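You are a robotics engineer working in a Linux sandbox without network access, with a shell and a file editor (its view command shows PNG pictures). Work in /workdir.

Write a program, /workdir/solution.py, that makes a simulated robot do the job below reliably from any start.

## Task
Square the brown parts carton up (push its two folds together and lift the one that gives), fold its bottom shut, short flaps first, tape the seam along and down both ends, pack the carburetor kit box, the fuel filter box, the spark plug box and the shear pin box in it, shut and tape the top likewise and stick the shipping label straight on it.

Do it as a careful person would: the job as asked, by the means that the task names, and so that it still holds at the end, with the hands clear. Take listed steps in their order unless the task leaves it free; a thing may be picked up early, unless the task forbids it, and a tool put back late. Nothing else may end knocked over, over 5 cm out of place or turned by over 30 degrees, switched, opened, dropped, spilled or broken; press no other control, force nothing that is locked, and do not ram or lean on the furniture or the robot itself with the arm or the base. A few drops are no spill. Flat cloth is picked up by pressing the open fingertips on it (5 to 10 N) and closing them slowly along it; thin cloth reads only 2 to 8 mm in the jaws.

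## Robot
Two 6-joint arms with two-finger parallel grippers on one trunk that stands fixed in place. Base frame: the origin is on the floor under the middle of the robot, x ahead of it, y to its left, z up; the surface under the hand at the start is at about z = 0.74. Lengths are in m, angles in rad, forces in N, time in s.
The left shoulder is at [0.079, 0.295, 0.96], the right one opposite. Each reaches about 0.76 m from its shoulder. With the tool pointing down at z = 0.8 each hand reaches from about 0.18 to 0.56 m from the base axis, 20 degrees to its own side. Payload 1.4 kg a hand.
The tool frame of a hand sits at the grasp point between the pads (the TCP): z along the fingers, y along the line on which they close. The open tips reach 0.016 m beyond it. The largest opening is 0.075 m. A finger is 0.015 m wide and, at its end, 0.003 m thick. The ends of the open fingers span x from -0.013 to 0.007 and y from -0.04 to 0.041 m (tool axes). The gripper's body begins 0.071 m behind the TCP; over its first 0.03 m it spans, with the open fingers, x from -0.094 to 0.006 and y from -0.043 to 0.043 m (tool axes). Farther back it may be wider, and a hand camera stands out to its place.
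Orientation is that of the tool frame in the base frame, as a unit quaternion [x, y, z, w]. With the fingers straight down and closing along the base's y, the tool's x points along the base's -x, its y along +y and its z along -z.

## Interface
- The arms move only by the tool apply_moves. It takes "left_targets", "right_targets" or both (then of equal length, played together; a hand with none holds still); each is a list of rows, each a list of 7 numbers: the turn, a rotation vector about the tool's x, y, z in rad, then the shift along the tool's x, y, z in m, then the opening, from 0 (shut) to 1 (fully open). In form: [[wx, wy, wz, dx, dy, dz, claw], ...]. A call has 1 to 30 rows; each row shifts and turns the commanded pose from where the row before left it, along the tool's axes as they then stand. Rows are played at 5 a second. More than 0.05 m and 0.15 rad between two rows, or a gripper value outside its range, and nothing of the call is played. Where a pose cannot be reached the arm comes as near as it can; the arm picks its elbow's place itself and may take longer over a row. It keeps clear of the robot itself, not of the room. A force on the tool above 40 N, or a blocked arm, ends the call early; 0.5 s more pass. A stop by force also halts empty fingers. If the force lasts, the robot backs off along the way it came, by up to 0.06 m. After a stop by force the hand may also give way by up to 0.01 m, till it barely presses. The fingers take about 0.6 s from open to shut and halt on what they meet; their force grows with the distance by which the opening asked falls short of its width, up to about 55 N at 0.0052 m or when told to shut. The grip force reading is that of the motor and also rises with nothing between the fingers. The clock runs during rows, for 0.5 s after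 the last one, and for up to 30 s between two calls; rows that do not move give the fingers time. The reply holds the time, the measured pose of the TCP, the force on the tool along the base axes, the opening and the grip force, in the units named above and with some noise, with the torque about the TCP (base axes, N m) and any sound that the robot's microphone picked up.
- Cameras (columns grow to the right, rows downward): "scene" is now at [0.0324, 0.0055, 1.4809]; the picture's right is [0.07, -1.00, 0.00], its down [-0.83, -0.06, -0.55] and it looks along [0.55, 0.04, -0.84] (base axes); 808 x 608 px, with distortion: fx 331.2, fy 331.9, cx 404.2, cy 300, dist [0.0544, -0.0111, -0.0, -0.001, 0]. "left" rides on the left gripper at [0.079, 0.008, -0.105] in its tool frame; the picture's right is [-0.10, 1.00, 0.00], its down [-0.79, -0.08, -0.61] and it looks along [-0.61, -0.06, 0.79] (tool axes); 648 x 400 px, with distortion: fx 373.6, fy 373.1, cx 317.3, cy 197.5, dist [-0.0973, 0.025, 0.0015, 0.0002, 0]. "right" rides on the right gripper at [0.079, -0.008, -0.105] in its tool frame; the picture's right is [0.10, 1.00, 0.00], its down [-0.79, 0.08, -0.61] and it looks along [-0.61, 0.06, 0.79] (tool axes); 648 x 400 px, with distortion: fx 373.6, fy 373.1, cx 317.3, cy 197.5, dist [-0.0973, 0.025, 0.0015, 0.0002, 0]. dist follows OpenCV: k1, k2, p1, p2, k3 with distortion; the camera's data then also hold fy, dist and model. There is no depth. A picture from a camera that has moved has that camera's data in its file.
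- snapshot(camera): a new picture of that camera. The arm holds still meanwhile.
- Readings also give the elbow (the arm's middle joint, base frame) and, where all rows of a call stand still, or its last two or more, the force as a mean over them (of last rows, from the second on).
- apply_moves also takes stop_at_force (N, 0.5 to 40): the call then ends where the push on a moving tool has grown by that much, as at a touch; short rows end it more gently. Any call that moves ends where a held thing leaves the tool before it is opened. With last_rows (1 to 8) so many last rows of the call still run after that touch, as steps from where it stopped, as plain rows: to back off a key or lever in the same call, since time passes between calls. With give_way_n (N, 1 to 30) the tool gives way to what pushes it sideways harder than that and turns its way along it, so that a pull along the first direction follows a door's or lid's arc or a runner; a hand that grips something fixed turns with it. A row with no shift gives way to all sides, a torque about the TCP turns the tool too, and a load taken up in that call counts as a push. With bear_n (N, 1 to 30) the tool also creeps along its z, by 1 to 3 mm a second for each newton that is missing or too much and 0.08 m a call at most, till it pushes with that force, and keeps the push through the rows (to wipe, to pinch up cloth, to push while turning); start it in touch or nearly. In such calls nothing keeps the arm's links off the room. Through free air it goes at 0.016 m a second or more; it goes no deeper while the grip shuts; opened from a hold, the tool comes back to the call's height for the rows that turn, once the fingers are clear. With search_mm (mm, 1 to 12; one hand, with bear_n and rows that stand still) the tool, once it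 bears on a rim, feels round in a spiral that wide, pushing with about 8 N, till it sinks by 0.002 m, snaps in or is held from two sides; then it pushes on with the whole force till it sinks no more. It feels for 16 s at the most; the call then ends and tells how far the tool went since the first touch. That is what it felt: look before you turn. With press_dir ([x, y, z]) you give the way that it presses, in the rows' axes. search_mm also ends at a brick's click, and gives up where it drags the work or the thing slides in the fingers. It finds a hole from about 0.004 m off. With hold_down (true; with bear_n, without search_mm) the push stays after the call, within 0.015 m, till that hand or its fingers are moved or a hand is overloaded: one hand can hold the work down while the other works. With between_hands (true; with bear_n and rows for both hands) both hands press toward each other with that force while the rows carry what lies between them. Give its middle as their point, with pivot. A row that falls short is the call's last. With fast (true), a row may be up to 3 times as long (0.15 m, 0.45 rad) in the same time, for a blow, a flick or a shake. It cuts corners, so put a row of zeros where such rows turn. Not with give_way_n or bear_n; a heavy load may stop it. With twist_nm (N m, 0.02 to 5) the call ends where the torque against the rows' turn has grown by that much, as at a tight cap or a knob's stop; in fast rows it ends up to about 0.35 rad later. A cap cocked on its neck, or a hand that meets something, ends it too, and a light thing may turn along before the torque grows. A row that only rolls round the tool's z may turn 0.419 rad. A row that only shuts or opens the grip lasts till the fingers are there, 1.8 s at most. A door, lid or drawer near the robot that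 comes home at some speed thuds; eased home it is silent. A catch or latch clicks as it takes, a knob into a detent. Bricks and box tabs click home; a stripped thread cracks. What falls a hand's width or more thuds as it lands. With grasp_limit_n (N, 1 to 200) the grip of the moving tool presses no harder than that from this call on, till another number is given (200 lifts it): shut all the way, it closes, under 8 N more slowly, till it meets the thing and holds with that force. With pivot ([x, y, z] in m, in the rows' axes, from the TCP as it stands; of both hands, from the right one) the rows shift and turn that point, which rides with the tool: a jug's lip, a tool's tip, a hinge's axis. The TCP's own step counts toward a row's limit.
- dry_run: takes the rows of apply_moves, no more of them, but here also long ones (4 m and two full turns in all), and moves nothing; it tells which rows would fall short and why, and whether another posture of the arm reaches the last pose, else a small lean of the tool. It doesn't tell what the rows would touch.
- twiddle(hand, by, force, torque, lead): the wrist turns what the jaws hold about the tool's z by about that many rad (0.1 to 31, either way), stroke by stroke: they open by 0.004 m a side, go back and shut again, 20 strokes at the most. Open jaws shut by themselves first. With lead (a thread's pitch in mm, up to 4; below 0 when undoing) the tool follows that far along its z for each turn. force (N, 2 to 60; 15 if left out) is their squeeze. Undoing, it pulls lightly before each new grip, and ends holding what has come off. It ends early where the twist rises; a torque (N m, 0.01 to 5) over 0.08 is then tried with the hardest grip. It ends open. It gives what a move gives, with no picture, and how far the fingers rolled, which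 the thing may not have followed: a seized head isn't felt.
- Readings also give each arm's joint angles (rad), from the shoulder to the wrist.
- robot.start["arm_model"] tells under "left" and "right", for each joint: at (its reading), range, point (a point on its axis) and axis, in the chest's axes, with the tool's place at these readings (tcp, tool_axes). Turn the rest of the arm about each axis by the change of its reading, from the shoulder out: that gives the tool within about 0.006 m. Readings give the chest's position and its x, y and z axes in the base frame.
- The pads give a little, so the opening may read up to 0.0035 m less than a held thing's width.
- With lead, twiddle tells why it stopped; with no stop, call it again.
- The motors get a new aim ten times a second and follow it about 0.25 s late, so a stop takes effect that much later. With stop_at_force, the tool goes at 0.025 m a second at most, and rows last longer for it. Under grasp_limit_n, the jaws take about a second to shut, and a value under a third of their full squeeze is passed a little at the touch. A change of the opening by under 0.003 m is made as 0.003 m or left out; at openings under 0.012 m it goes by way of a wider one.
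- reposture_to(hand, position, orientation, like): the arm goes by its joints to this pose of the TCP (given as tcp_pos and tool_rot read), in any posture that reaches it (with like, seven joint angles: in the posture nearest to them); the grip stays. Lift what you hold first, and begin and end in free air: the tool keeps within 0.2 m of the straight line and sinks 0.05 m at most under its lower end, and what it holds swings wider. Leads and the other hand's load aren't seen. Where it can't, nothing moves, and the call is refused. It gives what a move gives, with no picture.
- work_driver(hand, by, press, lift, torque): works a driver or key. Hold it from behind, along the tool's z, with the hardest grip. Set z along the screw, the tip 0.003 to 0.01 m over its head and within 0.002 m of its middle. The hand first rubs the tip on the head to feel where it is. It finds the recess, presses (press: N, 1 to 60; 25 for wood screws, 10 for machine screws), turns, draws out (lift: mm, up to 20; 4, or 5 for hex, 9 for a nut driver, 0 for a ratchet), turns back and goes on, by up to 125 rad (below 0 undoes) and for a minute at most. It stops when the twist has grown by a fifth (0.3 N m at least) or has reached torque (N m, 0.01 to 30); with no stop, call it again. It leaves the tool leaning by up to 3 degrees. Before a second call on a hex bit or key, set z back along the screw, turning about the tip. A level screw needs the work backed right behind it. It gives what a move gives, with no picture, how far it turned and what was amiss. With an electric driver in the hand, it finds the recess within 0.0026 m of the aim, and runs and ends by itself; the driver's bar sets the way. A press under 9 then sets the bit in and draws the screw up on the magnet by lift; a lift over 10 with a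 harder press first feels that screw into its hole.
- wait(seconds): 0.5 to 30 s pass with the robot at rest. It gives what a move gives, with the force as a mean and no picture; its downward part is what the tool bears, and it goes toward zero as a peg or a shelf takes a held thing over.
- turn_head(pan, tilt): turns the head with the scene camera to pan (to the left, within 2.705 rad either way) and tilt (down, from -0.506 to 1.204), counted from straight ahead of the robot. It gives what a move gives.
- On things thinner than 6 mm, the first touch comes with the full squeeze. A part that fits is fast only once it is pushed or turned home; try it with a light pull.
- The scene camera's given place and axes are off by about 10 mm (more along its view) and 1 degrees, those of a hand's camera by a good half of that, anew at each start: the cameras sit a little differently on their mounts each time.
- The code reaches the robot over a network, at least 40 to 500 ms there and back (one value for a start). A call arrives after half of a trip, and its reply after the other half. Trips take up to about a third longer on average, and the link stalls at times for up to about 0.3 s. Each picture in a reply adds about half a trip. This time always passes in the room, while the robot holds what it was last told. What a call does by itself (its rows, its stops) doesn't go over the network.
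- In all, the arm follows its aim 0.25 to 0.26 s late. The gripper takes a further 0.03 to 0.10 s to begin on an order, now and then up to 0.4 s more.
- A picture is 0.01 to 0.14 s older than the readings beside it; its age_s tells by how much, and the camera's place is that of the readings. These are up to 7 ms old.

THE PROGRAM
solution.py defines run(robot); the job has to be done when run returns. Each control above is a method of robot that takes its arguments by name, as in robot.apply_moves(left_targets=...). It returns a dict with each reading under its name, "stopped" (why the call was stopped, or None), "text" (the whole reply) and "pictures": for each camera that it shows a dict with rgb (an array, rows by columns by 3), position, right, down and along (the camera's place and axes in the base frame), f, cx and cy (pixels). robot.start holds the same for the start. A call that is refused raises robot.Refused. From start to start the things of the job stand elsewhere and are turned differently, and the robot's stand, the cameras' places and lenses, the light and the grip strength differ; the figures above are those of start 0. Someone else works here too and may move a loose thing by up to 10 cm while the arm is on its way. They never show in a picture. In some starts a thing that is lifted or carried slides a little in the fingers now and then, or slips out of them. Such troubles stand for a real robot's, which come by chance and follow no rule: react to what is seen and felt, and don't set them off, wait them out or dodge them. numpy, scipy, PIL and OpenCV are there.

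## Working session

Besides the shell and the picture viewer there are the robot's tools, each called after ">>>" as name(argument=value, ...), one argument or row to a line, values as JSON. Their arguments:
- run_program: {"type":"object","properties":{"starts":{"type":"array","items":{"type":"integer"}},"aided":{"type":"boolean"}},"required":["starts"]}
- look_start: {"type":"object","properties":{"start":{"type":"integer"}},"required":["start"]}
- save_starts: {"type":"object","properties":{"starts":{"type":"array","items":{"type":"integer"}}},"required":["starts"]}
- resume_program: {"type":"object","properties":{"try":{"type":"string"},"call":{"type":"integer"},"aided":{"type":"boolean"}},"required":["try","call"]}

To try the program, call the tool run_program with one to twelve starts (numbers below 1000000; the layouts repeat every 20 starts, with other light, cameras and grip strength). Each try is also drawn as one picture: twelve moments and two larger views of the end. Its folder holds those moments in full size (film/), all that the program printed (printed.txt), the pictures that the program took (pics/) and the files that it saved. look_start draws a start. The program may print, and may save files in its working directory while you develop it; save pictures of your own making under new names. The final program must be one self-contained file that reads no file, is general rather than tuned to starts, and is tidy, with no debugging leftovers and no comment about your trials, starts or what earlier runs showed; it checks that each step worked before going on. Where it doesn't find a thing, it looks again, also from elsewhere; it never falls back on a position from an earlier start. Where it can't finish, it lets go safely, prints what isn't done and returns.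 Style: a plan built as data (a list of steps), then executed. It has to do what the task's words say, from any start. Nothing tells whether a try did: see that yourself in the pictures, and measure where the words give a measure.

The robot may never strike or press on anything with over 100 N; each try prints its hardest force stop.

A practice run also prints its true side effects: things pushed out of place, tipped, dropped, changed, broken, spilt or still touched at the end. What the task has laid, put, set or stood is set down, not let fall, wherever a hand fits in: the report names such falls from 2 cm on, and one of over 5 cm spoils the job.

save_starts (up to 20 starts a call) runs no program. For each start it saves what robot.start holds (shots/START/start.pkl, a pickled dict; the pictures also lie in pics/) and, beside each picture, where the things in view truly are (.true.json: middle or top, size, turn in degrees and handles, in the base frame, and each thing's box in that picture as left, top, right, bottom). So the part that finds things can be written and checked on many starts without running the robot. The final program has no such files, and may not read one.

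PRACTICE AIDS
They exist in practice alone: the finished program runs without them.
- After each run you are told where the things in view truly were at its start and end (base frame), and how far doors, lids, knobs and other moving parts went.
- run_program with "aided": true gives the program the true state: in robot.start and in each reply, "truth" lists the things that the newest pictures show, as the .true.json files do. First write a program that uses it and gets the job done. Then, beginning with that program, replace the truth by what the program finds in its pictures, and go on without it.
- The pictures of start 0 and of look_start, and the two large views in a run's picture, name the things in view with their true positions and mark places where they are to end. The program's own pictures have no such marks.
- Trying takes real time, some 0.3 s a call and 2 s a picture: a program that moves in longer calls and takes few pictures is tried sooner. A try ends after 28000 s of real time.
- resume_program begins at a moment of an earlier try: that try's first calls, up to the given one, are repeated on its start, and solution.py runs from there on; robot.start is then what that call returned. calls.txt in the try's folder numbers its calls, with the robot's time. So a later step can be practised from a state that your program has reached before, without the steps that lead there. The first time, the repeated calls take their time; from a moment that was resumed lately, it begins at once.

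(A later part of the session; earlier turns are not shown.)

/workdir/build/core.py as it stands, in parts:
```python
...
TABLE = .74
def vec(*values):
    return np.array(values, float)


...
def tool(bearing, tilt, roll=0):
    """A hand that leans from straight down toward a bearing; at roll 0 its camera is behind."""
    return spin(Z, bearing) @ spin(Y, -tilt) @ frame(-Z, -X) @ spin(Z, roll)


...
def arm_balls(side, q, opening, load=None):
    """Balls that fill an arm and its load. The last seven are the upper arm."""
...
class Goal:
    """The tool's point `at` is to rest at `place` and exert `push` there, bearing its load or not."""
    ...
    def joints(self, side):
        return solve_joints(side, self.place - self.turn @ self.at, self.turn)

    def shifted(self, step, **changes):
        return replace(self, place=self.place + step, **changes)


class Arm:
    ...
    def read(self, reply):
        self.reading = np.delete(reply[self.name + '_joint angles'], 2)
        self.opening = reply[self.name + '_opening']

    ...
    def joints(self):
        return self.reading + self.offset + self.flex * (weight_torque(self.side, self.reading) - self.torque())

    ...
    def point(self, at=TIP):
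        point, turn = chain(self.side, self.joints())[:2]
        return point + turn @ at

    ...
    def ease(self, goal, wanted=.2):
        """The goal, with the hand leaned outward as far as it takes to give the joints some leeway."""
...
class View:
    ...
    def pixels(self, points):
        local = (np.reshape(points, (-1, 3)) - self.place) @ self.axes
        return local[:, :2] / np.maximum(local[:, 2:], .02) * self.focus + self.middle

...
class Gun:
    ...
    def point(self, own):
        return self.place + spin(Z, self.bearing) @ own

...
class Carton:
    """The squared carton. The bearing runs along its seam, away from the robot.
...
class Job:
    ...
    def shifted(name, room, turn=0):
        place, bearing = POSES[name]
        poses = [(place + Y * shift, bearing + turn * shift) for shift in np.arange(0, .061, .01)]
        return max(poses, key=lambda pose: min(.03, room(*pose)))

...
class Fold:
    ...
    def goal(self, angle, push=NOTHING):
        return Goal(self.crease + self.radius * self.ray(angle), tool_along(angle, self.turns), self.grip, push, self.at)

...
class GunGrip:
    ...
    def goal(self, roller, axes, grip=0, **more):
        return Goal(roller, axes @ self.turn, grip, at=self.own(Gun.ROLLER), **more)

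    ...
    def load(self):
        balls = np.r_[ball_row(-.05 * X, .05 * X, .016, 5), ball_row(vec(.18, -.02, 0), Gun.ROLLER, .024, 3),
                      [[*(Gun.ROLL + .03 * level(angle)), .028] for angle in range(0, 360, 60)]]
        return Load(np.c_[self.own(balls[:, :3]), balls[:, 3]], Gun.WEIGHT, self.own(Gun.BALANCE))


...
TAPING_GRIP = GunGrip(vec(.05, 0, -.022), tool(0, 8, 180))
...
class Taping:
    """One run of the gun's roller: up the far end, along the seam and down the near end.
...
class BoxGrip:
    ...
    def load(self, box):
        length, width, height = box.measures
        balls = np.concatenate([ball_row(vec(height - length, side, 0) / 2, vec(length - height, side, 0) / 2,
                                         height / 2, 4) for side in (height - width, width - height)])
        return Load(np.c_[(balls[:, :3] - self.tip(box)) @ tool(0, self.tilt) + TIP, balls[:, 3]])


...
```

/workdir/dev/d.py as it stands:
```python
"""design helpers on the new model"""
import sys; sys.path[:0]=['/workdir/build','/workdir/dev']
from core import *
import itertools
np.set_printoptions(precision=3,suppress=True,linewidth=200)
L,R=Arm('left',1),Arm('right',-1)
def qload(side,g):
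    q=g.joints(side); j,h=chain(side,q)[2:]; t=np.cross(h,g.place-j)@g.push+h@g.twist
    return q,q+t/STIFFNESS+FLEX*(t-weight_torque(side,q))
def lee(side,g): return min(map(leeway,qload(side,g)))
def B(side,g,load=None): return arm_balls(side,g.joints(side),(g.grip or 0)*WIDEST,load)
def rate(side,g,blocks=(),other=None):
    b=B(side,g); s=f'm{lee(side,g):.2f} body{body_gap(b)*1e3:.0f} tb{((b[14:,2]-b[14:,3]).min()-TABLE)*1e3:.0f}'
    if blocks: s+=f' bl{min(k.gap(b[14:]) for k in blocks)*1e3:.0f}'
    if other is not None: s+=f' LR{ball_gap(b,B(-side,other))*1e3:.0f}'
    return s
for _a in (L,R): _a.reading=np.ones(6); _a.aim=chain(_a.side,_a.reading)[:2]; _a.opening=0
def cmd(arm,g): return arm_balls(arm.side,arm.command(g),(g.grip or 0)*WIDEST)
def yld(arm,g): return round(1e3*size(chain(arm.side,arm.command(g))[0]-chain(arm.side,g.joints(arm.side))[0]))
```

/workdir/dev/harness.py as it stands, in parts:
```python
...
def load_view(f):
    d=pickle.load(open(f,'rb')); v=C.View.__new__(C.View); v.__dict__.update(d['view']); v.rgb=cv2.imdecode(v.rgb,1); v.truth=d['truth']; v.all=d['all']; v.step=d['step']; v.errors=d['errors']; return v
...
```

```bash
cd /workdir; grep "^#176" runs/086_start3/log.txt | cut -c90-400; dev/lg 086_start16 7 7 170 | sed -n '/^== 7/,/TROUBLE/p' | head -34; dev/lg 086_start7 7 7 170 | sed -n '/^== 7/,/TROUBLE/p' | head -30
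```

```text
oached as far as the arm can: row 1 (row 1: the arm would meet the other arm; short by 0.007 m and 0.0 rad) | lw2
== 7 fold the long bottom flaps (call 227, t 394)
#228 look scene >carton [404,-44] -30.2 -5.2 [23.2,102.0,1.9,-23.1] 97 (err [-10,-10] -1 true 98,97,-1,-22)
#229 L 430,78,1043 e-1,5,1 o20
#230 R 308,-146,1044 e5,3,2 o0
#231 L 427,64,953 e1,0,0 o0 R 315,-133,972 e6,5,4 o0
#232 L 415,43,951 e1,1,-2 o0 R 324,-111,974 e1,2,2 o0 | C[412,-36,869]y152t90 lbf94 rbf94 >felt [-20.3] [55] ((5 0)) [0,0,0]
#233 L 404,35,953 e10,10,-7 o0 R 338,-94,987 e0,-1,-2 o0 | C[410,-43,869]y156t90 bbf7 fbf3 lbf93 rbf93 >felt [2.4] [65] ((5 0)) [-124,-137,0]
#234 L 407,33,954 e4,5,-5 o0 R 349,-78,979 e-1,0,4 o0 | bbf25 lbf91 rbf89 >felt [21.1] [61] ((5 -11)) [1028,730,0]
#235 L 413,35,954 e0,-1,-3 o0 R 356,-65,972 e0,3,15 o0 | C[412,-40,869]y156t90 bbf37 fbf2 ftf2 lbf90 lw88 rbf88 >felt [35.9] [62] ((5 -17)) [1.9,1.8,0.0] >felt [35.9] [62
#236 L 410,37,953 e3,0,-2 o0 R 360,-56,963 e3,9,24 o0 | bbf49 rbf89 >felt [48.2] [62] ((5 -24)) [95,775,0]
#237 L 413,42,950 e-1,-2,-2 o0 R 363,-49,952 e7,14,27 o0 | bbf60 fbf0 >felt [60.3] [62] ((5 -25)) [534,1286,0]
#238 L 417,47,948 e-3,-1,-2 o0 R 365,-45,941 e11,18,28 o0 | C[412,-42,869]y156t90 bbf72 ftf0 >felt [71.4] [62] ((5 -25)) [612,1217,0]
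#239 L 418,49,948 e-2,-1,-2 o0 R 365,-45,930 e13,20,28 o0 | C[410,-44,869]y156t90 bbf83 btf3 rbf90 >felt [81.7] [60] ((5 -25)) [251,618,0]
#240 L 418,49,948 e-1,0,-3 o0 R 364,-47,925 e15,21,26 o0 | C[410,-47,869]y156t90 bbf88 btf5 >felt [86.8] [57] ((5 -25)) [-322,-285,0]
#241 look scene
#242 L 425,65,957 e-2,1,3 o0 R 364,-46,923 e10,19,29 o0 | C[410,-46,869]y156t90 bbf90
#243 L 414,44,974 e0,2,-3 o0 >felt [-1.8] [53] ((6 10)) [0,0,0]
#244 L 396,24,979 e10,15,-9 o0 R 369,-40,923 e-9,0,15 o0 | C[410,-45,870]y156t91 btf2 fbf10 lw87 >felt [22.5] [62] ((6 13)) [0,0,0]
#245 L 392,17,972 e16,18,7 o0 R 369,-41,922 e-4,4,17 o0 | C[408,-49,869]y156t90 btf7 fbf16 >felt [32.8] [59] ((6 7)) [-559,-777,0]
#246 L 392,16,959 e18,18,8 o0 R 368,-45,922 e2,7,21 o0 | C[408,-53,868]y156t90 btf9 >felt [41.5] [50] ((6 4)) [-1.2,-1.4,0.0]
#247 L 390,12,959 e18,16,16 o0 R 366,-48,922 e5,6,22 o0 | C[406,-56,868]y156t91 btf12 fbf17 ftf-2 >felt [45.5] [53] ((6 10)) [-1.7,-1.6,0.0]
#248 L 391,15,942 e22,20,7 o0 R 365,-51,921 e3,0,21 o0 | C[404,-59,868]y156t91 btf14 fbf16 >felt [59.6] [40] ((7 12)) [-2.0,-1.4,0.0]
#249 L 390,12,941 e23,21,20 o0 R 364,-52,921 e4,-2,20 o0 | C[403,-61,868]y156t91 btf15 fbf15 ftf-3 >felt [62.8] [42] ((7 25)) [-2.0,-0.8,0.0]
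#250 L 366,-4,917 e5,4,5 o0 R 364,-42,914 e3,4,12 o0 | C[388,-86,869]y161t90 bbf66 btf4 fbf4 lw88 rbf94 ftf0 >felt [94.7] [64] ((8 25)) [-2.1,-0.2,0.0]
#251 L 377,12,892 e0,-1,7 o0 R 361,-52,907 e7,14,15 o0 | C[384,-96,869]y160t90 bbf69 btf5 rbf99
#253 look scene
#254 L 405,33,1037 e-3,0,4 o0 R 343,-83,1026 e4,3,-4 o0 | C[385,-100,869]y159t90 bbf53 btf4 rbf89
#255 L 263,501,1033 e3,2,4 o75
#256 R 266,-499,1030 e6,1,0 o75 | fbf0
#257 look scene >carton [374,-106] -21.0 -3.9 [95.3,97.0,7.6,49.0] 96 (err [-11,-7] 0 true 89,90,4,53)
print: Trying to fold the long bottom flaps: a long flap is not creased.
TROUBLE 7 Trouble('a long flap is not creased')
== 7 fold the long bottom flaps (call 265, t 459)
#266 look scene >carton [377,-106] -20.6 -4.5 [97.1,99.9,11.8,48.4] 96 (err [-8,-7] 0 true 89,90,4,53)
== 7 fold the long bottom flaps (call 210, t 363)
#211 look scene >carton [416,-29] -28.9 -1.0 [90.8,89.0,0.5,-22.0] 98 (err [-3,3] 1 true 88,89,0,-22)
#212 L 439,88,1041 e-1,1,-1 o0
#213 R 317,-138,1042 e0,-3,1 o0
#214 L 438,81,958 e3,3,4 o0 R 324,-126,972 e0,-1,3 o0
#215 L 426,59,949 e3,2,-5 o0 R 333,-102,973 e-4,-2,-1 o0 | C[418,-34,869]y151t90 bbf-21 >felt [-25.1] [56] ((5 0)) [0,0,0]
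#216 L 414,51,953 e11,11,-8 o0 R 346,-89,984 e-3,-5,-5 o0 | C[416,-40,869]y158t90 bbf6 fbf4 lw87 >felt [-5.9] [63] ((5 -1)) [-336,-286,0]
#217 L 417,49,954 e7,8,-6 o0 R 353,-72,980 e-6,-2,0 o0 | bbf23 >felt [10.9] [60] ((5 -9)) [757,438,0]
#218 L 419,51,954 e1,4,-4 o0 R 361,-60,973 e-5,0,7 o0 | C[418,-38,869]y158t90 bbf36 ftf2 lw88 >felt [26.6] [58] ((5 -14)) [1.5,1.3,0.0]
#219 L 425,55,953 e-1,1,-3 o0 R 365,-52,969 e-3,2,15 o0 | C[420,-36,869]y158t90 bbf43 fbf2 ftf3 lw89 >felt [36.4] [58] ((5 -17)) [2.0,2.0,0.0] >felt [36.4] [58] ((5 -17))
#220 L 420,55,951 e5,5,-5 o0 R 368,-44,959 e-1,5,19 o0 | bbf55 >felt [49.4] [57] ((5 -20)) [-145,233,0]
#221 L 422,56,951 e-1,1,-3 o0 R 371,-38,948 e2,10,23 o0 | bbf67 rbf89 fbf0 >felt [62.0] [57] ((5 -22)) [301,426,0]
#222 L 426,59,950 e-3,-1,-3 o0 R 372,-36,936 e6,12,24 o0 | C[420,-38,869]y158t90 bbf79 btf2 ftf0 >felt [74.9] [54] ((5 -24)) [523,466,0]
#223 L 429,62,949 e-3,-1,-2 o0 R 372,-36,924 e9,15,24 o0 | C[418,-40,869]y158t90 bbf90 btf3 lbf90 rbf90 >felt [87.5] [52] ((5 -23)) [253,203,0]
#224 look scene
#225 L 434,79,956 e-2,1,1 o0 R 371,-35,924 e6,16,31 o0 | C[419,-40,869]y158t90 btf2
#226 L 424,58,978 e0,1,-1 o0 >felt [-907] [56] ((6 10)) [0,0,0]
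#227 L 407,39,981 e12,14,-7 o0 R 376,-29,924 e-9,-1,16 o0 | C[418,-42,869]y158t90 btf4 fbf12 >felt [21.7] [63] ((6 10)) [0,0,0]
#228 L 387,18,967 e1,3,3 o0 R 382,-28,915 e3,5,12 o0 | C[404,-72,869]y167t90 bbf74 btf3 fbf2 lbf89 lw88 rbf92 >felt [48.7] [69] ((6 3)) [-633,-719,0]
#229 L 387,15,933 e1,-1,7 o0 R 368,-41,908 e11,9,14 o0 | C[390,-86,869]y170t90 bbf78 lbf88 rbf90 fbf0 >felt [78.0] [55] ((6 -10)) [-2.0,-1.5,0.0]
#230 L 394,22,902 e1,0,7 o0 R 357,-49,902 e9,9,11 o0 | C[380,-94,869]y172t90 bbf82 btf2 lbf89 >felt [113.3] [49] ((6 -10)) [-1.6,-0.7,0.0]
#231 L 391,26,892 e2,0,6 o0 R 359,-50,902 e-3,4,8 o0 | rbf89
#233 look scene
#234 L 416,47,1034 e-2,0,1 o0 R 353,-73,1023 e1,0,-8 o0 | C[382,-95,869]y172t90 bbf51 rbf88
#235 L 258,499,1030 e-2,-1,-1 o75
#236 R 261,-499,1027 e1,0,-3 o75 | lbf0 lw0
#237 look scene >carton [378,-91] -7.6 -1.1 [89.3,88.2,6.4,49.6] 98 (err [-4,4] 0 true 88,89,2,51)
print: Trying to fold the long bottom flaps: a long flap is not creased.
TROUBLE 7 Trouble('a long flap is not creased')
== 7 fold the long bottom flaps (call 245, t 425)
```

```bash
cd /workdir; grep -c "TROUBLE 7" runs/08[0125]_start*/log.txt | sed 's/runs\///; s/\/log.txt//' | tr '\n' ' '; echo; grep -c "TROUBLE 22" runs/08[01]_start*/log.txt | sed 's/runs\///; s/\/log.txt//' | tr '\n' ' '; echo; sed -n '/^def long_folds/,/^def steadying/p' runs/081_start11/core_used.py
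```

```text
081_start11:0 081_start13:0 081_start15:0 081_start16:0 081_start17:0 081_start18:0 081_start19:0 081_start4:0 081_start8:0 081_start9:0 082_start0:2 082_start1:2 082_start10:2 082_start12:2 082_start14:1 082_start16:3 082_start3:0 082_start6:0 082_start7:2 082_start9:2 085_start16:0 085_start3:0 085_start6:0 085_start7:0 
081_start11:0 081_start13:0 081_start15:0 081_start16:0 081_start17:0 081_start18:0 081_start19:0 081_start4:3 081_start8:2 081_start9:0 
```

```bash
cd /workdir; cat > dev/lf.py <<'EOF'
"""per long fold: flap angles over the steps, carton motion"""
import sys,glob,re,numpy as np
for run in sys.argv[1:]:
  for d in sorted(glob.glob(f'/workdir/runs/{run}' if '_' in run else f'/workdir/runs/{run}_start*'),key=lambda s:int(s.rsplit('start')[1])):
    T=open(d+'/log.txt').read()
    for m in re.finditer(r'== (\d+) fold the long (\w+).*?(?=\n==|\nEND)',T,re.S):
        s=m.group(); e=m.group(2)[0]; rows=[]
        for l in s.split('\n'):
            if not l.startswith('#') or 'C[' not in l: continue
            g=lambda k:int((re.findall(rf' {k}(-?\d+)',l.split('|')[-1]) or [0])[0])
            c=[int(x) for x in re.findall(r'C\[(-?\d+),(-?\d+),(-?\d+)\]y(-?\d+)',l)[0]]
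            rows.append((g(f'b{e}f'),g(f'f{e}f'),g(f'l{e}f'),g(f'r{e}f'),g('lw'),*c))
        if not rows: continue
        r=np.array(rows); k=int(np.argmax(r[:,0]>=86)); uniq=lambda v:' '.join(str(x) for i,x in enumerate(v) if i==0 or abs(x-v[i-1])>1)
        print(d[-11:],e,'R',uniq(r[:k+1,0]),'| L',uniq(r[k:,1])[:40],'| sh',r[0,2:4],r[k,2:5],'mv',r[k,5:7]-r[0,5:7],r[k,8]-r[0,8],r[-1,5:7]-r[k,5:7],r[-1,8]-r[k,8],'X' if 'TROUBLE' in s else '')
EOF
python3 dev/lf.py 081 085 086 | cut -c2-190
```

```text
081_start4 b R -23 2 16 19 23 36 51 66 81 90 | L 2 16 28 42 54 66 80 87 90 53 0 | sh [0 0] [90 90 88] mv [-48 -61] 0 [45 61] -1 
081_start4 t R 0 | L 0 2 7 9 13 10 13 17 22 24 27 14 0 | sh [0 0] [0 0 0] mv [0 0] 0 [52 32] 1 X
081_start4 t R 0 | L 0 13 21 21 27 15 11 0 | sh [0 0] [0 0 0] mv [0 0] 0 [44 27] -3 X
081_start4 t R 0 | L 0 11 22 24 23 27 15 12 0 | sh [0 0] [0 0 0] mv [0 0] 0 [44 25] -4 X
081_start8 b R -22 -2 14 25 31 42 54 64 73 82 88 | L 3 15 28 40 52 63 75 86 90 53 0 | sh [0 0] [90 90 88] mv [-40 -66] 1 [43 65] 0 
081_start8 t R 0 | L 0 4 0 | sh [0 0] [0 0 0] mv [0 0] 0 [14 14] -5 X
081_start8 t R 0 | L 0 4 0 | sh [0 0] [0 0 0] mv [0 0] 0 [15 15] -5 X
081_start8 t R 0 9 18 26 29 37 46 54 63 72 82 85 88 | L 2 0 12 22 31 39 47 56 66 78 90 53 0 | sh [0 0] [90 90 88] mv [-52 -59] 1 [50 58] 0 
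081_start9 b R -25 0 14 26 30 32 43 53 63 73 85 | L 4 0 16 29 41 53 62 73 86 90 | sh [0 0] [90 90 87] mv [-52 -67] 1 [0 0] 0 
81_start11 b R -23 0 14 22 27 39 50 60 72 81 83 90 | L 0 15 28 40 52 63 75 87 90 53 0 | sh [0 0] [90 90 88] mv [-43 -72] -1 [45 65] 0 
81_start11 t R 0 9 18 26 31 34 37 40 42 47 51 57 90 | L 6 0 12 26 39 51 61 70 78 81 86 88 52 0 | sh [0 0] [90 90 88] mv [-52 -75] 5 [35 70] 0 
81_start13 b R -27 -3 13 20 25 39 54 70 84 90 | L 2 16 30 42 53 62 76 87 90 53 0 | sh [0 0] [90 90 87] mv [-41 -64] -1 [45 62] -1 
81_start13 t R 0 11 24 33 36 48 58 65 82 90 | L 0 16 27 39 51 62 71 82 86 90 53 0 | sh [0 0] [90 90 88] mv [-44 -60] 3 [40 66] 0 
81_start16 b R -23 0 13 22 27 41 53 65 74 83 85 90 | L 0 14 27 38 49 59 69 78 89 53 0 | sh [0 0] [90 90 88] mv [-4 -4] 0 [ 0 -2] 0 
81_start16 t R 0 10 15 20 30 33 36 39 43 49 89 | L 13 0 12 26 41 51 60 68 74 82 88 90 53 0 | sh [0 0] [90 90 88] mv [-57 -64] 4 [41 60] 1 
81_start17 b R 0 -21 4 18 23 27 38 49 60 71 81 83 86 | L 6 0 15 28 40 51 62 73 87 90 53 0 | sh [0 0] [89 90 87] mv [-44 -63] -2 [41 62] 0 
81_start18 b R -24 5 19 27 31 44 56 67 77 83 90 | L 0 14 27 39 50 61 73 86 90 53 0 | sh [0 0] [90 90 87] mv [-47 -66] -1 [47 63] -1 
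81_start18 t R 0 7 13 15 17 24 28 32 41 48 53 60 70 80 83 86 | L 15 28 39 50 59 68 79 86 90 53 0 | sh [0 0] [89 90 88] mv [-45 -58] 0 [46 62] 0 
81_start19 b R -22 0 16 22 25 37 51 65 78 81 90 | L 2 15 28 40 52 62 72 85 90 53 0 | sh [0 0] [90 90 88] mv [-44 -59] 0 [44 64] 0 
81_start19 t R 0 8 14 21 30 35 37 42 47 53 62 83 85 90 | L 0 14 26 36 46 56 67 79 86 90 53 0 | sh [0 0] [90 90 88] mv [-40 -66] 2 [34 69] 0 
85_start16 b R -20 -4 14 26 34 46 56 66 76 90 | L 0 14 26 34 43 47 49 53 60 66 80 90 53 0 | sh [0 0] [90 90 87] mv [-52 -74] 3 [-1 -1] 0 
85_start16 t R 0 | L 0 | sh [0 0] [0 0 0] mv [0 0] 0 [ 9 67] 22 X
85_start16 t R 0 | L 0 2 0 | sh [0 0] [0 0 0] mv [0 0] 0 [14 66] 22 X
85_start16 t R 0 | L 0 3 0 | sh [0 0] [0 0 0] mv [0 0] 0 [13 61] 19 X
85_start16 t R 0 | L 0 | sh [0 0] [0 0 0] mv [0 0] 0 [19 57] 15 X
086_start7 b R -22 6 23 36 43 55 67 79 90 | L 0 12 2 0 | sh [0 0] [90 90 89] mv [ 0 -8] 8 [-36 -55] 14 X
086_start7 b R 51 53 71 89 | L 0 9 22 28 32 38 44 47 50 54 57 61 66 72  | sh [ 0 88] [90 90 88] mv [-11 -11] 7 [ -3 -24] 0 
86_start16 b R -22 7 25 37 49 60 72 83 88 | L 0 10 16 4 0 | sh [0 0] [90 90 88] mv [ -4 -13] 5 [-25 -53] 3 X
86_start16 b R 53 70 84 90 | L 4 10 22 19 10 0 | sh [90 89] [90 90 88] mv [-12  -8] 7 [ -8 -22] 1 X
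86_start16 b R 53 65 80 90 | L 9 14 26 32 34 37 40 42 46 53 60 69 84 90 | sh [90 90] [90 90 87] mv [-8 -8] 4 [-1 -2] 0 
86_start16 t R 4 | L 0 2 0 | sh [0 0] [0 0 0] mv [0 0] 0 [36 35] -8 X
86_start16 t R 0 | L 0 | sh [0 0] [0 0 0] mv [0 0] 0 [33 32] -9 X
86_start16 t R 3 | L 0 | sh [0 0] [0 0 0] mv [0 0] 0 [37 33] -8 X
86_start16 t R 4 | L 0 | sh [0 0] [0 0 0] mv [0 0] 0 [35 32] -8 X
```

```bash
cd /workdir; sed -n '/^def fold_long_flaps/,/^# -----/p' runs/081_start11/core_used.py | head -48; dev/lg 086_start16 21 22 180 | sed -n '/^#713/,/^#72[01] /p;/^#7[6-9][0-9] /p' | grep -v "^#7[67][0-9] [LR] [^R]*$" | head -44
```

```text
def fold_long_flaps(job):
    """Press the long flaps shut, one after the other, until they are creased."""
    body, carton = job.body, job.see_carton()
    left = Fold(body.left, carton.point(-.02, .079, -.004), -carton.across,
                {0: (-94, 52, -7), 90: (-94, 44, -42)}, 0, .058, 6, 1)
    right = Fold(body.right, carton.point(-.02, -.079, -.004), carton.across,
                 {0: (carton.bearing + 90, 45, 90)}, 1, .053, 5, -1, NAIL)
    splay = min(carton.flaps[3], 0)
    job.travel(left.arm, left.beside(-.035, .12, 0))
    job.travel(right.arm, right.beside(.07 * sin(splay) - .035, .12, 0))
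    backstop = left.beside(0, .032, 0)
    body.move({left.arm: [backstop.shifted(carton.across * .025)], right.arm: [right.beside(.05 * sin(splay) - .03, .047, 0)]})
    body.move({left.arm: [backstop], right.arm: [right.goal(splay)]}, step=.012)
    if not turn_flaps(body, [right], 30, backstop, most=9, tries=8):
        raise Trouble('the long flap catches on the short ones')
    turn_flaps(body, [right], 87, backstop)
    body.look()  #DEV
    pin = right.goal(90, -8 * Z)
    body.move({left.arm: [backstop.shifted(carton.across * .012), left.goal(-12), left.goal(0)], right.arm: [pin]}, step=.012)
    turn_flaps(body, [left], 87, pin)
    body.move({left.arm: [left.goal(90, -8 * Z)], right.arm: [right.goal(90, -8 * Z)]}, step=.012)
    body.wait(10)
    body.look()  #DEV
    body.move({fold.arm: [fold.goal(60), fold.goal(30), fold.beside(.01, .11, 30)] for fold in (left, right)}, step=.02)
    job.park()
    if job.see_carton([90, 90, 53, 53]).flaps[2:].min() < 30:
        raise Trouble('a long flap is not creased')


# ---------------------------------------------------------------------------------------------
#713 R 503,-88,898 e71,-27,-5 o0 >felt [-10.4,2.9] [58,52] ((10 -25) (10 25)) [0,0,0]
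#714 R 503,-88,898 e71,-27,-5 o0 >felt [-10.4,2.9] [58,52] ((10 -25) (10 25)) [0,0,0]
#715 L 310,31,902 e-60,44,-31 o75 R 503,-88,898 e71,-27,-5 o0 >felt [-10.9,2.9] [58,52] ((10 -25) (10 25)) [0,0,0]
#716 L 311,31,903 e-60,44,-31 o75 R 503,-88,898 e71,-27,-5 o0
#718 look scene
#719 L 333,17,871 e0,5,-82 o75 R 543,-90,889 e46,0,-59 o0 stopped in row 7 (left hand): the force on the tool passed its limit at 40 N (the readings | C[444,-27,795]y-35t90 ltf-2 r
print: Trying to fold the short top flaps: a move ended early (stopped in row 7 (left hand): the force on the tool passed its l
TROUBLE 21 Trouble('a move ended early (stopped in row 7 (left hand): the force on the tool passed its limit at 40 N (the readings are from after the stop); the commanded pose is n
@ play:602 < move:631 < fold_short_flaps:1625 < carry_out:2468
#720 look scene
#766 look scene >felt [-7.1,-1.0] [59,49] ((5 -25) (5 25)) [0,0,0]
#767 L 318,27,904 e-29,24,-4 o75 R 500,-100,893 e37,-25,-14 o0 >felt [-4.6,0.8] [59,47] ((5 -25) (5 25)) [0,0,0]
#768 L 318,28,904 e-35,28,-6 o75 R 501,-100,894 e45,-27,-11 o0 >felt [-4.8,-0.3] [59,48] ((6 -25) (6 25)) [0,0,0]
#769 L 318,28,904 e-41,33,-10 o75 R 501,-99,894 e49,-29,-12 o0 >felt [-4.9,-0.0] [59,48] ((7 -25) (7 25)) [0,0,0]
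#770 L 317,28,904 e-46,37,-14 o75 R 502,-99,894 e56,-31,-12 o0 >felt [-5.9,-0.7] [59,48] ((8 -25) (8 25)) [0,0,0]
#771 L 317,29,904 e-51,40,-20 o75 R 502,-99,894 e61,-33,-13 o0 >felt [-6.0,-1.2] [59,48] ((9 -25) (9 25)) [0,0,0]
#772 L 316,29,904 e-56,44,-25 o75 R 503,-99,894 e66,-34,-14 o0 >felt [-6.3,-1.7] [59,49] ((10 -25) (10 25)) [0,0,0]
#774 L 316,29,904 e-56,44,-26 o75 R 503,-99,894 e66,-35,-14 o0 >felt [-7.0,-1.7] [59,49] ((10 -25) (10 25)) [0,0,0]
#775 L 316,29,903 e-56,44,-26 o75 R 503,-99,894 e66,-35,-14 o0 >felt [-7.1,-1.7] [59,49] ((10 -25) (10 25)) [0,0,0]
#780 R 503,-99,894 e66,-35,-14 o0 >felt [-7.1,-1.7] [59,49] ((10 -25) (10 25)) [0,0,0]
#781 R 503,-99,894 e66,-35,-14 o0 >felt [-7.1,-1.7] [59,49] ((10 -25) (10 25)) [0,0,0]
#782 R 503,-99,894 e66,-35,-14 o0
#784 look scene
#785 L 333,14,948 e1,0,-7 o75 R 490,-90,959 e1,-1,4 o0 | C[425,-28,795]y-36t90 ltf-9 rtf0
#786 L 260,502,1025 e1,1,-5 o75 | bbf90 fbf90 lbf0 lw0
#787 R 261,-499,1030 e1,0,0 o75
#788 look scene >carton [419,-40] -37.0 1.3 [89.4,9.4,5.5,1.4] 100 (err [-6,-12] -1 true -9,1,1,4)
#790 look scene >carton [418,-40] -36.9 1.2 [89.0,9.0,5.6,1.5] 99 (err [-7,-12] -1 true -9,1,1,4)
#791 L 372,31,972 e-4,2,4 o18 | lbf90 lw88 rbf0
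#792 R 296,-92,967 e3,-2,-1 o0
#793 L 376,28,875 e0,-1,7 o0 R 298,-84,901 e1,1,4 o0
#794 L 363,40,842 e4,-4,16 o0 R 312,-62,906 e-3,-1,1 o0 | ltf-12 >felt [-2.7] [57] ((5 0)) [0,0,0]
#795 L 356,12,836 e1,4,3 o0 R 330,-50,913 e-6,-2,-2 o0 | C[426,-24,795]y-38t90 btf5 >felt [15.9] [66] ((5 -2)) [1.6,-1.3,0.0]
#796 L 373,22,835 e-1,-1,2 o0 R 334,-42,892 e-6,-1,0 o0 | C[430,-16,795]y-42t90 >felt [32.6] [51] ((5 -13)) [4.0,0.8,0.0] >felt [32.6] [51] ((5 -13)) [0,0,0]
#797 L 352,32,829 e3,0,4 o0 R 338,-35,879 e-6,-2,1 o0 | C[432,-10,795]y-45t90 ltf-13 >felt [49.8] [45] ((5 -9)) [374,825,0]
#798 L 370,27,832 e-4,0,0 o0 R 341,-29,864 e-6,-3,2 o0 | C[436,-5,795]y-48t90 btf4 >felt [70.3] [44] ((5 1)) [3.3,0.4,0.0]
#799 L 378,30,833 e-2,0,1 o0 R 346,-27,846 e-1,-3,6 o0 | C[441,-2,795]y-49t90 btf6 >felt [94.2] [46] ((5 12)) [4.0,0.6,0.0]
```

```bash
cd /workdir; dev/lg 086_start16 20 21 170 | sed -n '/packed/p;/^== 21/,/^#69[0-9] L/p' | sed -n 1,22p; ls runs/086_start16/v6[789]* runs/086_start16/v7[01]*
```

```text
#676 look scene >carton [410,-36] -33.1 1.8 [-42.1,6.9,5.0,1.8] 99 (err [-8,-11] -1 true -40,0,1,4) >packed ca -44,35,0 y4 t0; fu -49,-30,0 y3 t0; sp 52,-33,0 y-3 t0; sh 
== 21 fold the short top flaps (call 677, t 1194)
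#678 look scene >carton [410,-36] -33.1 1.7 [-41.5,6.6,5.1,2.0] 99 (err [-9,-10] -1 true -40,0,1,4)
#679 L 241,75,961 e-2,2,6 o75 | lbf90
#680 R 538,-115,960 e4,2,5 o0 | rbf90 bbf0 fbf0 lbf0
#681 L 248,71,890 e0,1,8 o75 R 534,-113,906 e4,2,7 o0 | lbf90
#682 look scene
#683 L 276,50,890 e-6,4,-1 o75 R 502,-92,898 e9,0,-1 o0 | ltf-38 rtf2 >felt [-48.0,1.4] [67,53] ((4 0) (4 0)) [0,0,0]
#684 L 307,27,913 e-10,8,-6 o75 R 502,-90,897 e10,0,-4 o0 | ltf-6 >felt [-9.4,1.9] [69,51] ((4 -12) (4 2)) [0,0,0]
#685 L 313,27,904 e-27,18,-3 o75 R 500,-87,898 e34,-11,1 o0 | C[419,-21,795]y-34t90 ltf2 >felt [-6.5,5.2] [59,53] ((4 -25) (4 6)) [0,0,0]
#686 L 312,28,904 e-33,23,-5 o75 R 501,-88,899 e43,-15,3 o0 >felt [-7.3,4.7] [59,54] ((5 -25) (5 8)) [0,0,0]
#687 L 312,29,903 e-39,27,-9 o75 R 501,-87,898 e49,-17,3 o0 | C[419,-21,795]y-35t90 >felt [-8.1,5.4] [58,52] ((6 -25) (6 10)) [0,0,0]
#688 L 312,29,903 e-44,31,-14 o75 R 502,-87,899 e55,-19,3 o0 >felt [-8.3,4.2] [58,53] ((7 -25) (7 12)) [0,0,0]
#689 L 310,30,903 e-50,36,-19 o75 R 502,-87,899 e60,-21,1 o0 >felt [-9.8,4.3] [58,53] ((8 -25) (8 14)) [0,0,0]
#690 L 311,30,903 e-55,40,-25 o75 R 502,-87,898 e66,-23,1 o0 >felt [-9.7,4.5] [59,53] ((9 -25) (9 16)) [0,0,0]
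== 21 fold the short top flaps (call 727, t 1262)
#728 look scene >carton [436,-39] -35.9 1.3 [2.7,9.2,5.4,1.1] 100 (err [-7,-11] -1 true -9,1,1,4)
#729 look scene >carton [436,-39] -35.8 792m [2.4,9.0,5.6,1.4] 100 (err [-7,-12] -1 true -9,1,1,4)
#730 L 508,72,792 e3,2,4 o12 | C[484,37,795]y-35t90 fbf90 lbf90 lw88 btf0
#731 R 355,-139,789 e1,1,1 o9 | C[442,-28,795]y-35t90 btf4 ltf0
#732 L 510,70,775 e5,0,8 o19 R 358,-139,768 e3,1,1 o19
#733 L 496,58,765 e23,26,-4 o75 R 367,-129,774 e-24,-29,-21 o74
runs/086_start16/v670_left.pkl
runs/086_start16/v673_left.pkl
runs/086_start16/v676_scene.pkl
runs/086_start16/v678_scene.pkl
runs/086_start16/v682_scene.pkl
runs/086_start16/v700_scene.pkl
runs/086_start16/v718_scene.pkl
```

```bash
cd /workdir; dev/lg 086_start3 2 2 150 | sed -n '/^#19[4-9]/p'; dev/lg 086_start7 10 10 400 | sed -n '/^#35[5-9]/,/TROUBLE/p' | sed 's/L [^ ]* e[^ ]* o0 R/R/; s/ o22//' | cut -c1-170 | head -22
```

```text
#194 R 352,3,766 e-1,-1,4 o75 >miss [-2,-1,-5]
#195 R 358,2,763 e-1,-1,4 o75 >miss [-1,0,-3]
#196 R 361,1,761 e-4,-2,3 o75 >miss [3,2,0]
#197 R 383,1,771 e-5,-1,-2 o75 >edge -1m 26m 11m >flap 8.5 49m 7
#198 L 467,46,750 e53,-37,59 o0 R 390,3,803 e-15,-10,-24 o75 >flap 43.5 56m 7
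#199 look scene
#355 look scene | lw87
#356 L 467,-40,968 e3,6,14 o0 the left forearm leant on something, up to 8 N / heard: rip
#357 L 463,-32,924 e12,-6,40 o0 the left forearm leant on something, up to 8 N
#358 R 242,78,1084 e3,-2,11 the left forearm leant on something, up to 7 N / heard: rip >roller [-94,-4,15] [-91,5,13] [0,0]
#359 R 242,80,1083 e5,-5,8 >roller [-95,-4,13] [-91,4,13] [2,0]
#360 R 239,85,1082 e4,-4,7 >roller [-99,-2,13] [-96,5,13] [4,0]
#361 R 234,89,1081 e3,-5,1 >roller [-104,0,13] [-100,8,13] [4,0]
#362 R 232,91,1082 e3,-5,-7 >roller [-108,-1,13] [-104,10,13] [5,0]
#363 R 223,97,1077 e-1,-3,-16 >roller [-124,0,3] [-121,10,3] [5,0]
#364 R 220,103,1056 e-2,0,-29 >roller [-128,6,-16] [-122,17,-13] [1,-1]
#365 R 220,101,1054 e-15,14,-24 | C[414,-48,869]y149t90 >roller [-127,6,-19] [-123,16,-15] [-3,0]
#366 R 219,95,1052 e-27,28,-18 | C[416,-54,869]y152t90 >roller [-124,-2,-20] [-123,19,-17] [-2,1]
#367 R 219,96,1047 e-29,27,-13 >roller [-124,0,-25] [-122,20,-21] [-1,-2]
#368 R 219,96,1032 e-29,27,-12 >roller [-124,0,-39] [-122,21,-36] [-1,-3]
#369 R 219,96,1021 e-29,27,-10 >roller [-124,0,-51] [-124,22,-47] [-2,-4]
#370 R 237,84,1030 e-24,18,-24 heard: snap >roller [-122,0,-54] [-122,21,-52] [-2,-4]
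#371 R 236,84,1045 e-3,-3,-43 | C[416,-55,869]y152t90 >roller [-152,-3,-53] [-156,23,-53] [1,1]
#372 L 491,11,982 e-2,-2,-3 o0
#373 L 258,498,1030 e-2,-2,0 o74 | btf2 lw0
#374 R 255,78,1164 e-1,5,-45 | lw87 btf0 >roller [-158,4,58] [-163,32,59] [-2,1]
print: Trying to tape the bottom: the tape does not run in one piece down the near end.
TROUBLE 10 Trouble('the tape does not run in one piece down the near end')
```

```bash
cd /workdir; grep -l leant runs/0[78]*/log.txt | while read f; do echo $f $(awk '/^== /{s=$2} /leant/{match($0,/the [a-z ]* leant[^|\/]*/); print s ":" substr($0,RSTART+4,RLENGTH-4)}' $f | sed 's/ leant on something, up to//' | uniq | head -4 | tr '\n' ';'); done | cut -c6-170; dev/py <<'EOF'
from d import *
c=Carton(vec(.412,-.04,TABLE),-31,np.full(4,90.),0)
class J: body=B; carton=c
import core; 
class BB: right=R
J.body=BB
run=Taping(J); R.load=TAPING_GRIP.load()
rb=arm_balls(-1,run.goal(-.088,.013,40).joints(-1),.022,R.load)
for name,brace in (('new',Goal(c.point(.045, .022, 0), tool(c.bearing - 42, 29, -30), 0)),('old',Goal(c.point(.06, 0, 0), tool(-95, 57), 1))):
  for g in (L.ease(brace.shifted(c.across*.08+Z*.07)),brace.shifted(Z*.045),brace):
    lb=B(1,g); D=np.linalg.norm(lb[:,None,:3]-rb[None,:,:3],axis=2)-lb[:,None,3]-rb[:,3]; i,j=np.unravel_index(D.argmin(),D.shape)
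    F=D[-15:-7]; a,b=np.unravel_index(F.argmin(),F.shape)
    print(name,round(D.min()*1e3),i,j,len(lb),len(rb),lb[i],rb[j],'fore',round(F.min()*1e3),a,b)
EOF
python3 dev/views.py 1 1 - runs/086_start7/v355_scene.pkl
```

```text
079_start2/log.txt 10:left forearm 6 N ;10:left forearm 9 N ;10:left forearm 7 N ;
079_start5/log.txt 10:left forearm 7 N ;10:left forearm 5 N ;
081_start13/log.txt 10:left forearm 5 N ;10:left forearm 8 N ;
081_start17/log.txt 10:left forearm 6 N ;10:left forearm 7 N ;
081_start18/log.txt 10:left forearm 6 N ;10:left forearm 9 N ;10:left forearm 8 N ;
081_start8/log.txt 10:left forearm 6 N ;10:left forearm 7 N ;24:left upper arm 5 N ;24:left upper arm 4 N ;
086_start7/log.txt 10:left forearm 8 N ;10:left forearm 7 N ;
new 81 37 23 44 58 [0.25  0.207 1.142 0.042] [0.199 0.08  1.164 0.016] fore 89 6 23
new 38 22 32 44 58 [0.381 0.07  1.053 0.019] [ 0.336 -0.003  1.051  0.028] fore 49 6 24
new 40 22 31 44 58 [0.381 0.07  1.008 0.019] [0.328 0.003 1.022 0.028] fore 51 6 23
old 85 10 32 44 58 [0.459 0.034 1.064 0.016] [ 0.336 -0.003  1.051  0.028] fore 107 7 23
old 44 10 32 44 58 [ 0.418 -0.035  1.039  0.016] [ 0.336 -0.003  1.051  0.028] fore 78 6 23
old 49 12 32 44 58 [ 0.416 -0.049  1.028  0.017] [ 0.336 -0.003  1.051  0.028] fore 74 6 23
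```

View /workdir/pics/a.png

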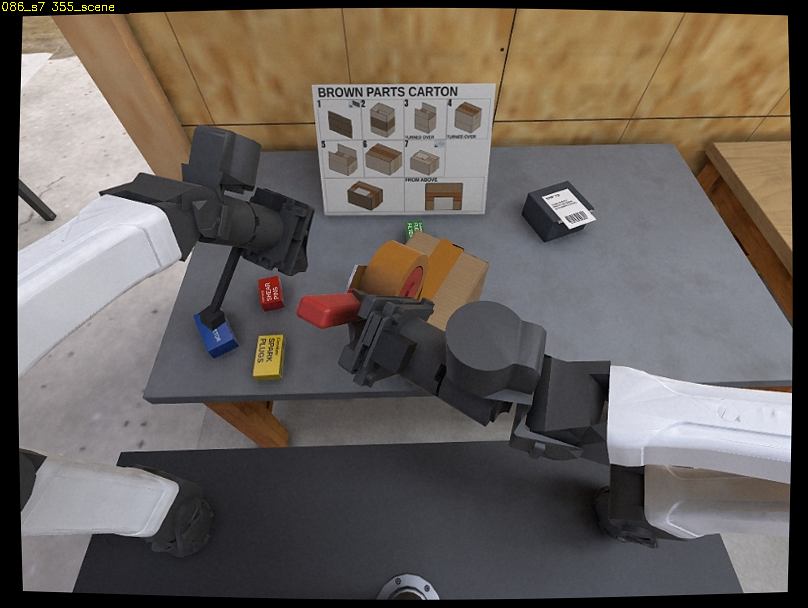

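```bash
cd /workdir; for r in 081_start13 081_start18 081_start8; do grep "leant" runs/$r/log.txt | sed 's/leant on something, up to//; s/|.*//' | cut -c1-130 | head -5; done; dev/py <<'EOF'
from d import *
import harness,cv2
v=harness.load_view('runs/086_start7/v355_scene.pkl'); im=v.rgb.copy()
dep=(v.robot[:,:3]-v.place)@v.axes[:,2]
for p,r,d in zip(v.pixels(v.robot[:,:3]),v.robot[:,3],dep): cv2.circle(im,p.astype(int).tolist(),int(r/d*331),(0,255,0),1)
cv2.imwrite('pics/a.png',im[80:520,:640,::-1]); print(v.truth.get('red tape gun'))
EOF
```

```text
#269 L 460,-34,947 e3,0,-3 o75  the left forearm  5 N 
#270 L 460,-33,924 e18,-21,50 o75  the left forearm  8 N 
#235 L 451,-47,947 e4,6,-4 o74  the left forearm  6 N 
#236 L 452,-43,924 e20,-14,52 o74  the left forearm  9 N 
#237 L 449,-47,924 e17,-17,52 o74 R 244,99,1083 e5,-4,15 o22  the left forearm  8 N 
#321 L 476,-56,943 e6,6,-7 o75  the left forearm  6 N 
#322 L 480,-59,926 e22,-18,57 o75  the left forearm  7 N 
#767 L 468,-43,852 e24,-18,52 o75 R 278,150,999 e10,-16,2 o22  the left upper arm  5 N 
#768 L 469,-43,852 e25,-18,51 o75 R 278,151,998 e11,-19,-6 o22  the left upper arm  4 N 
#769 L 469,-43,852 e25,-18,51 o75 R 277,154,995 e12,-21,-13 o22  the left upper arm  6 N 
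{'name': 'red tape gun', 'centre': [0.299, 0.024, 1.077], 'size': [0.307, 0.125, 0.058], 'yaw': -31.0, 'tilt': 90, 'foot_top_z': [0.918, 1.235], 'handles': [[0.236, 0.062, 1.138]]}
```

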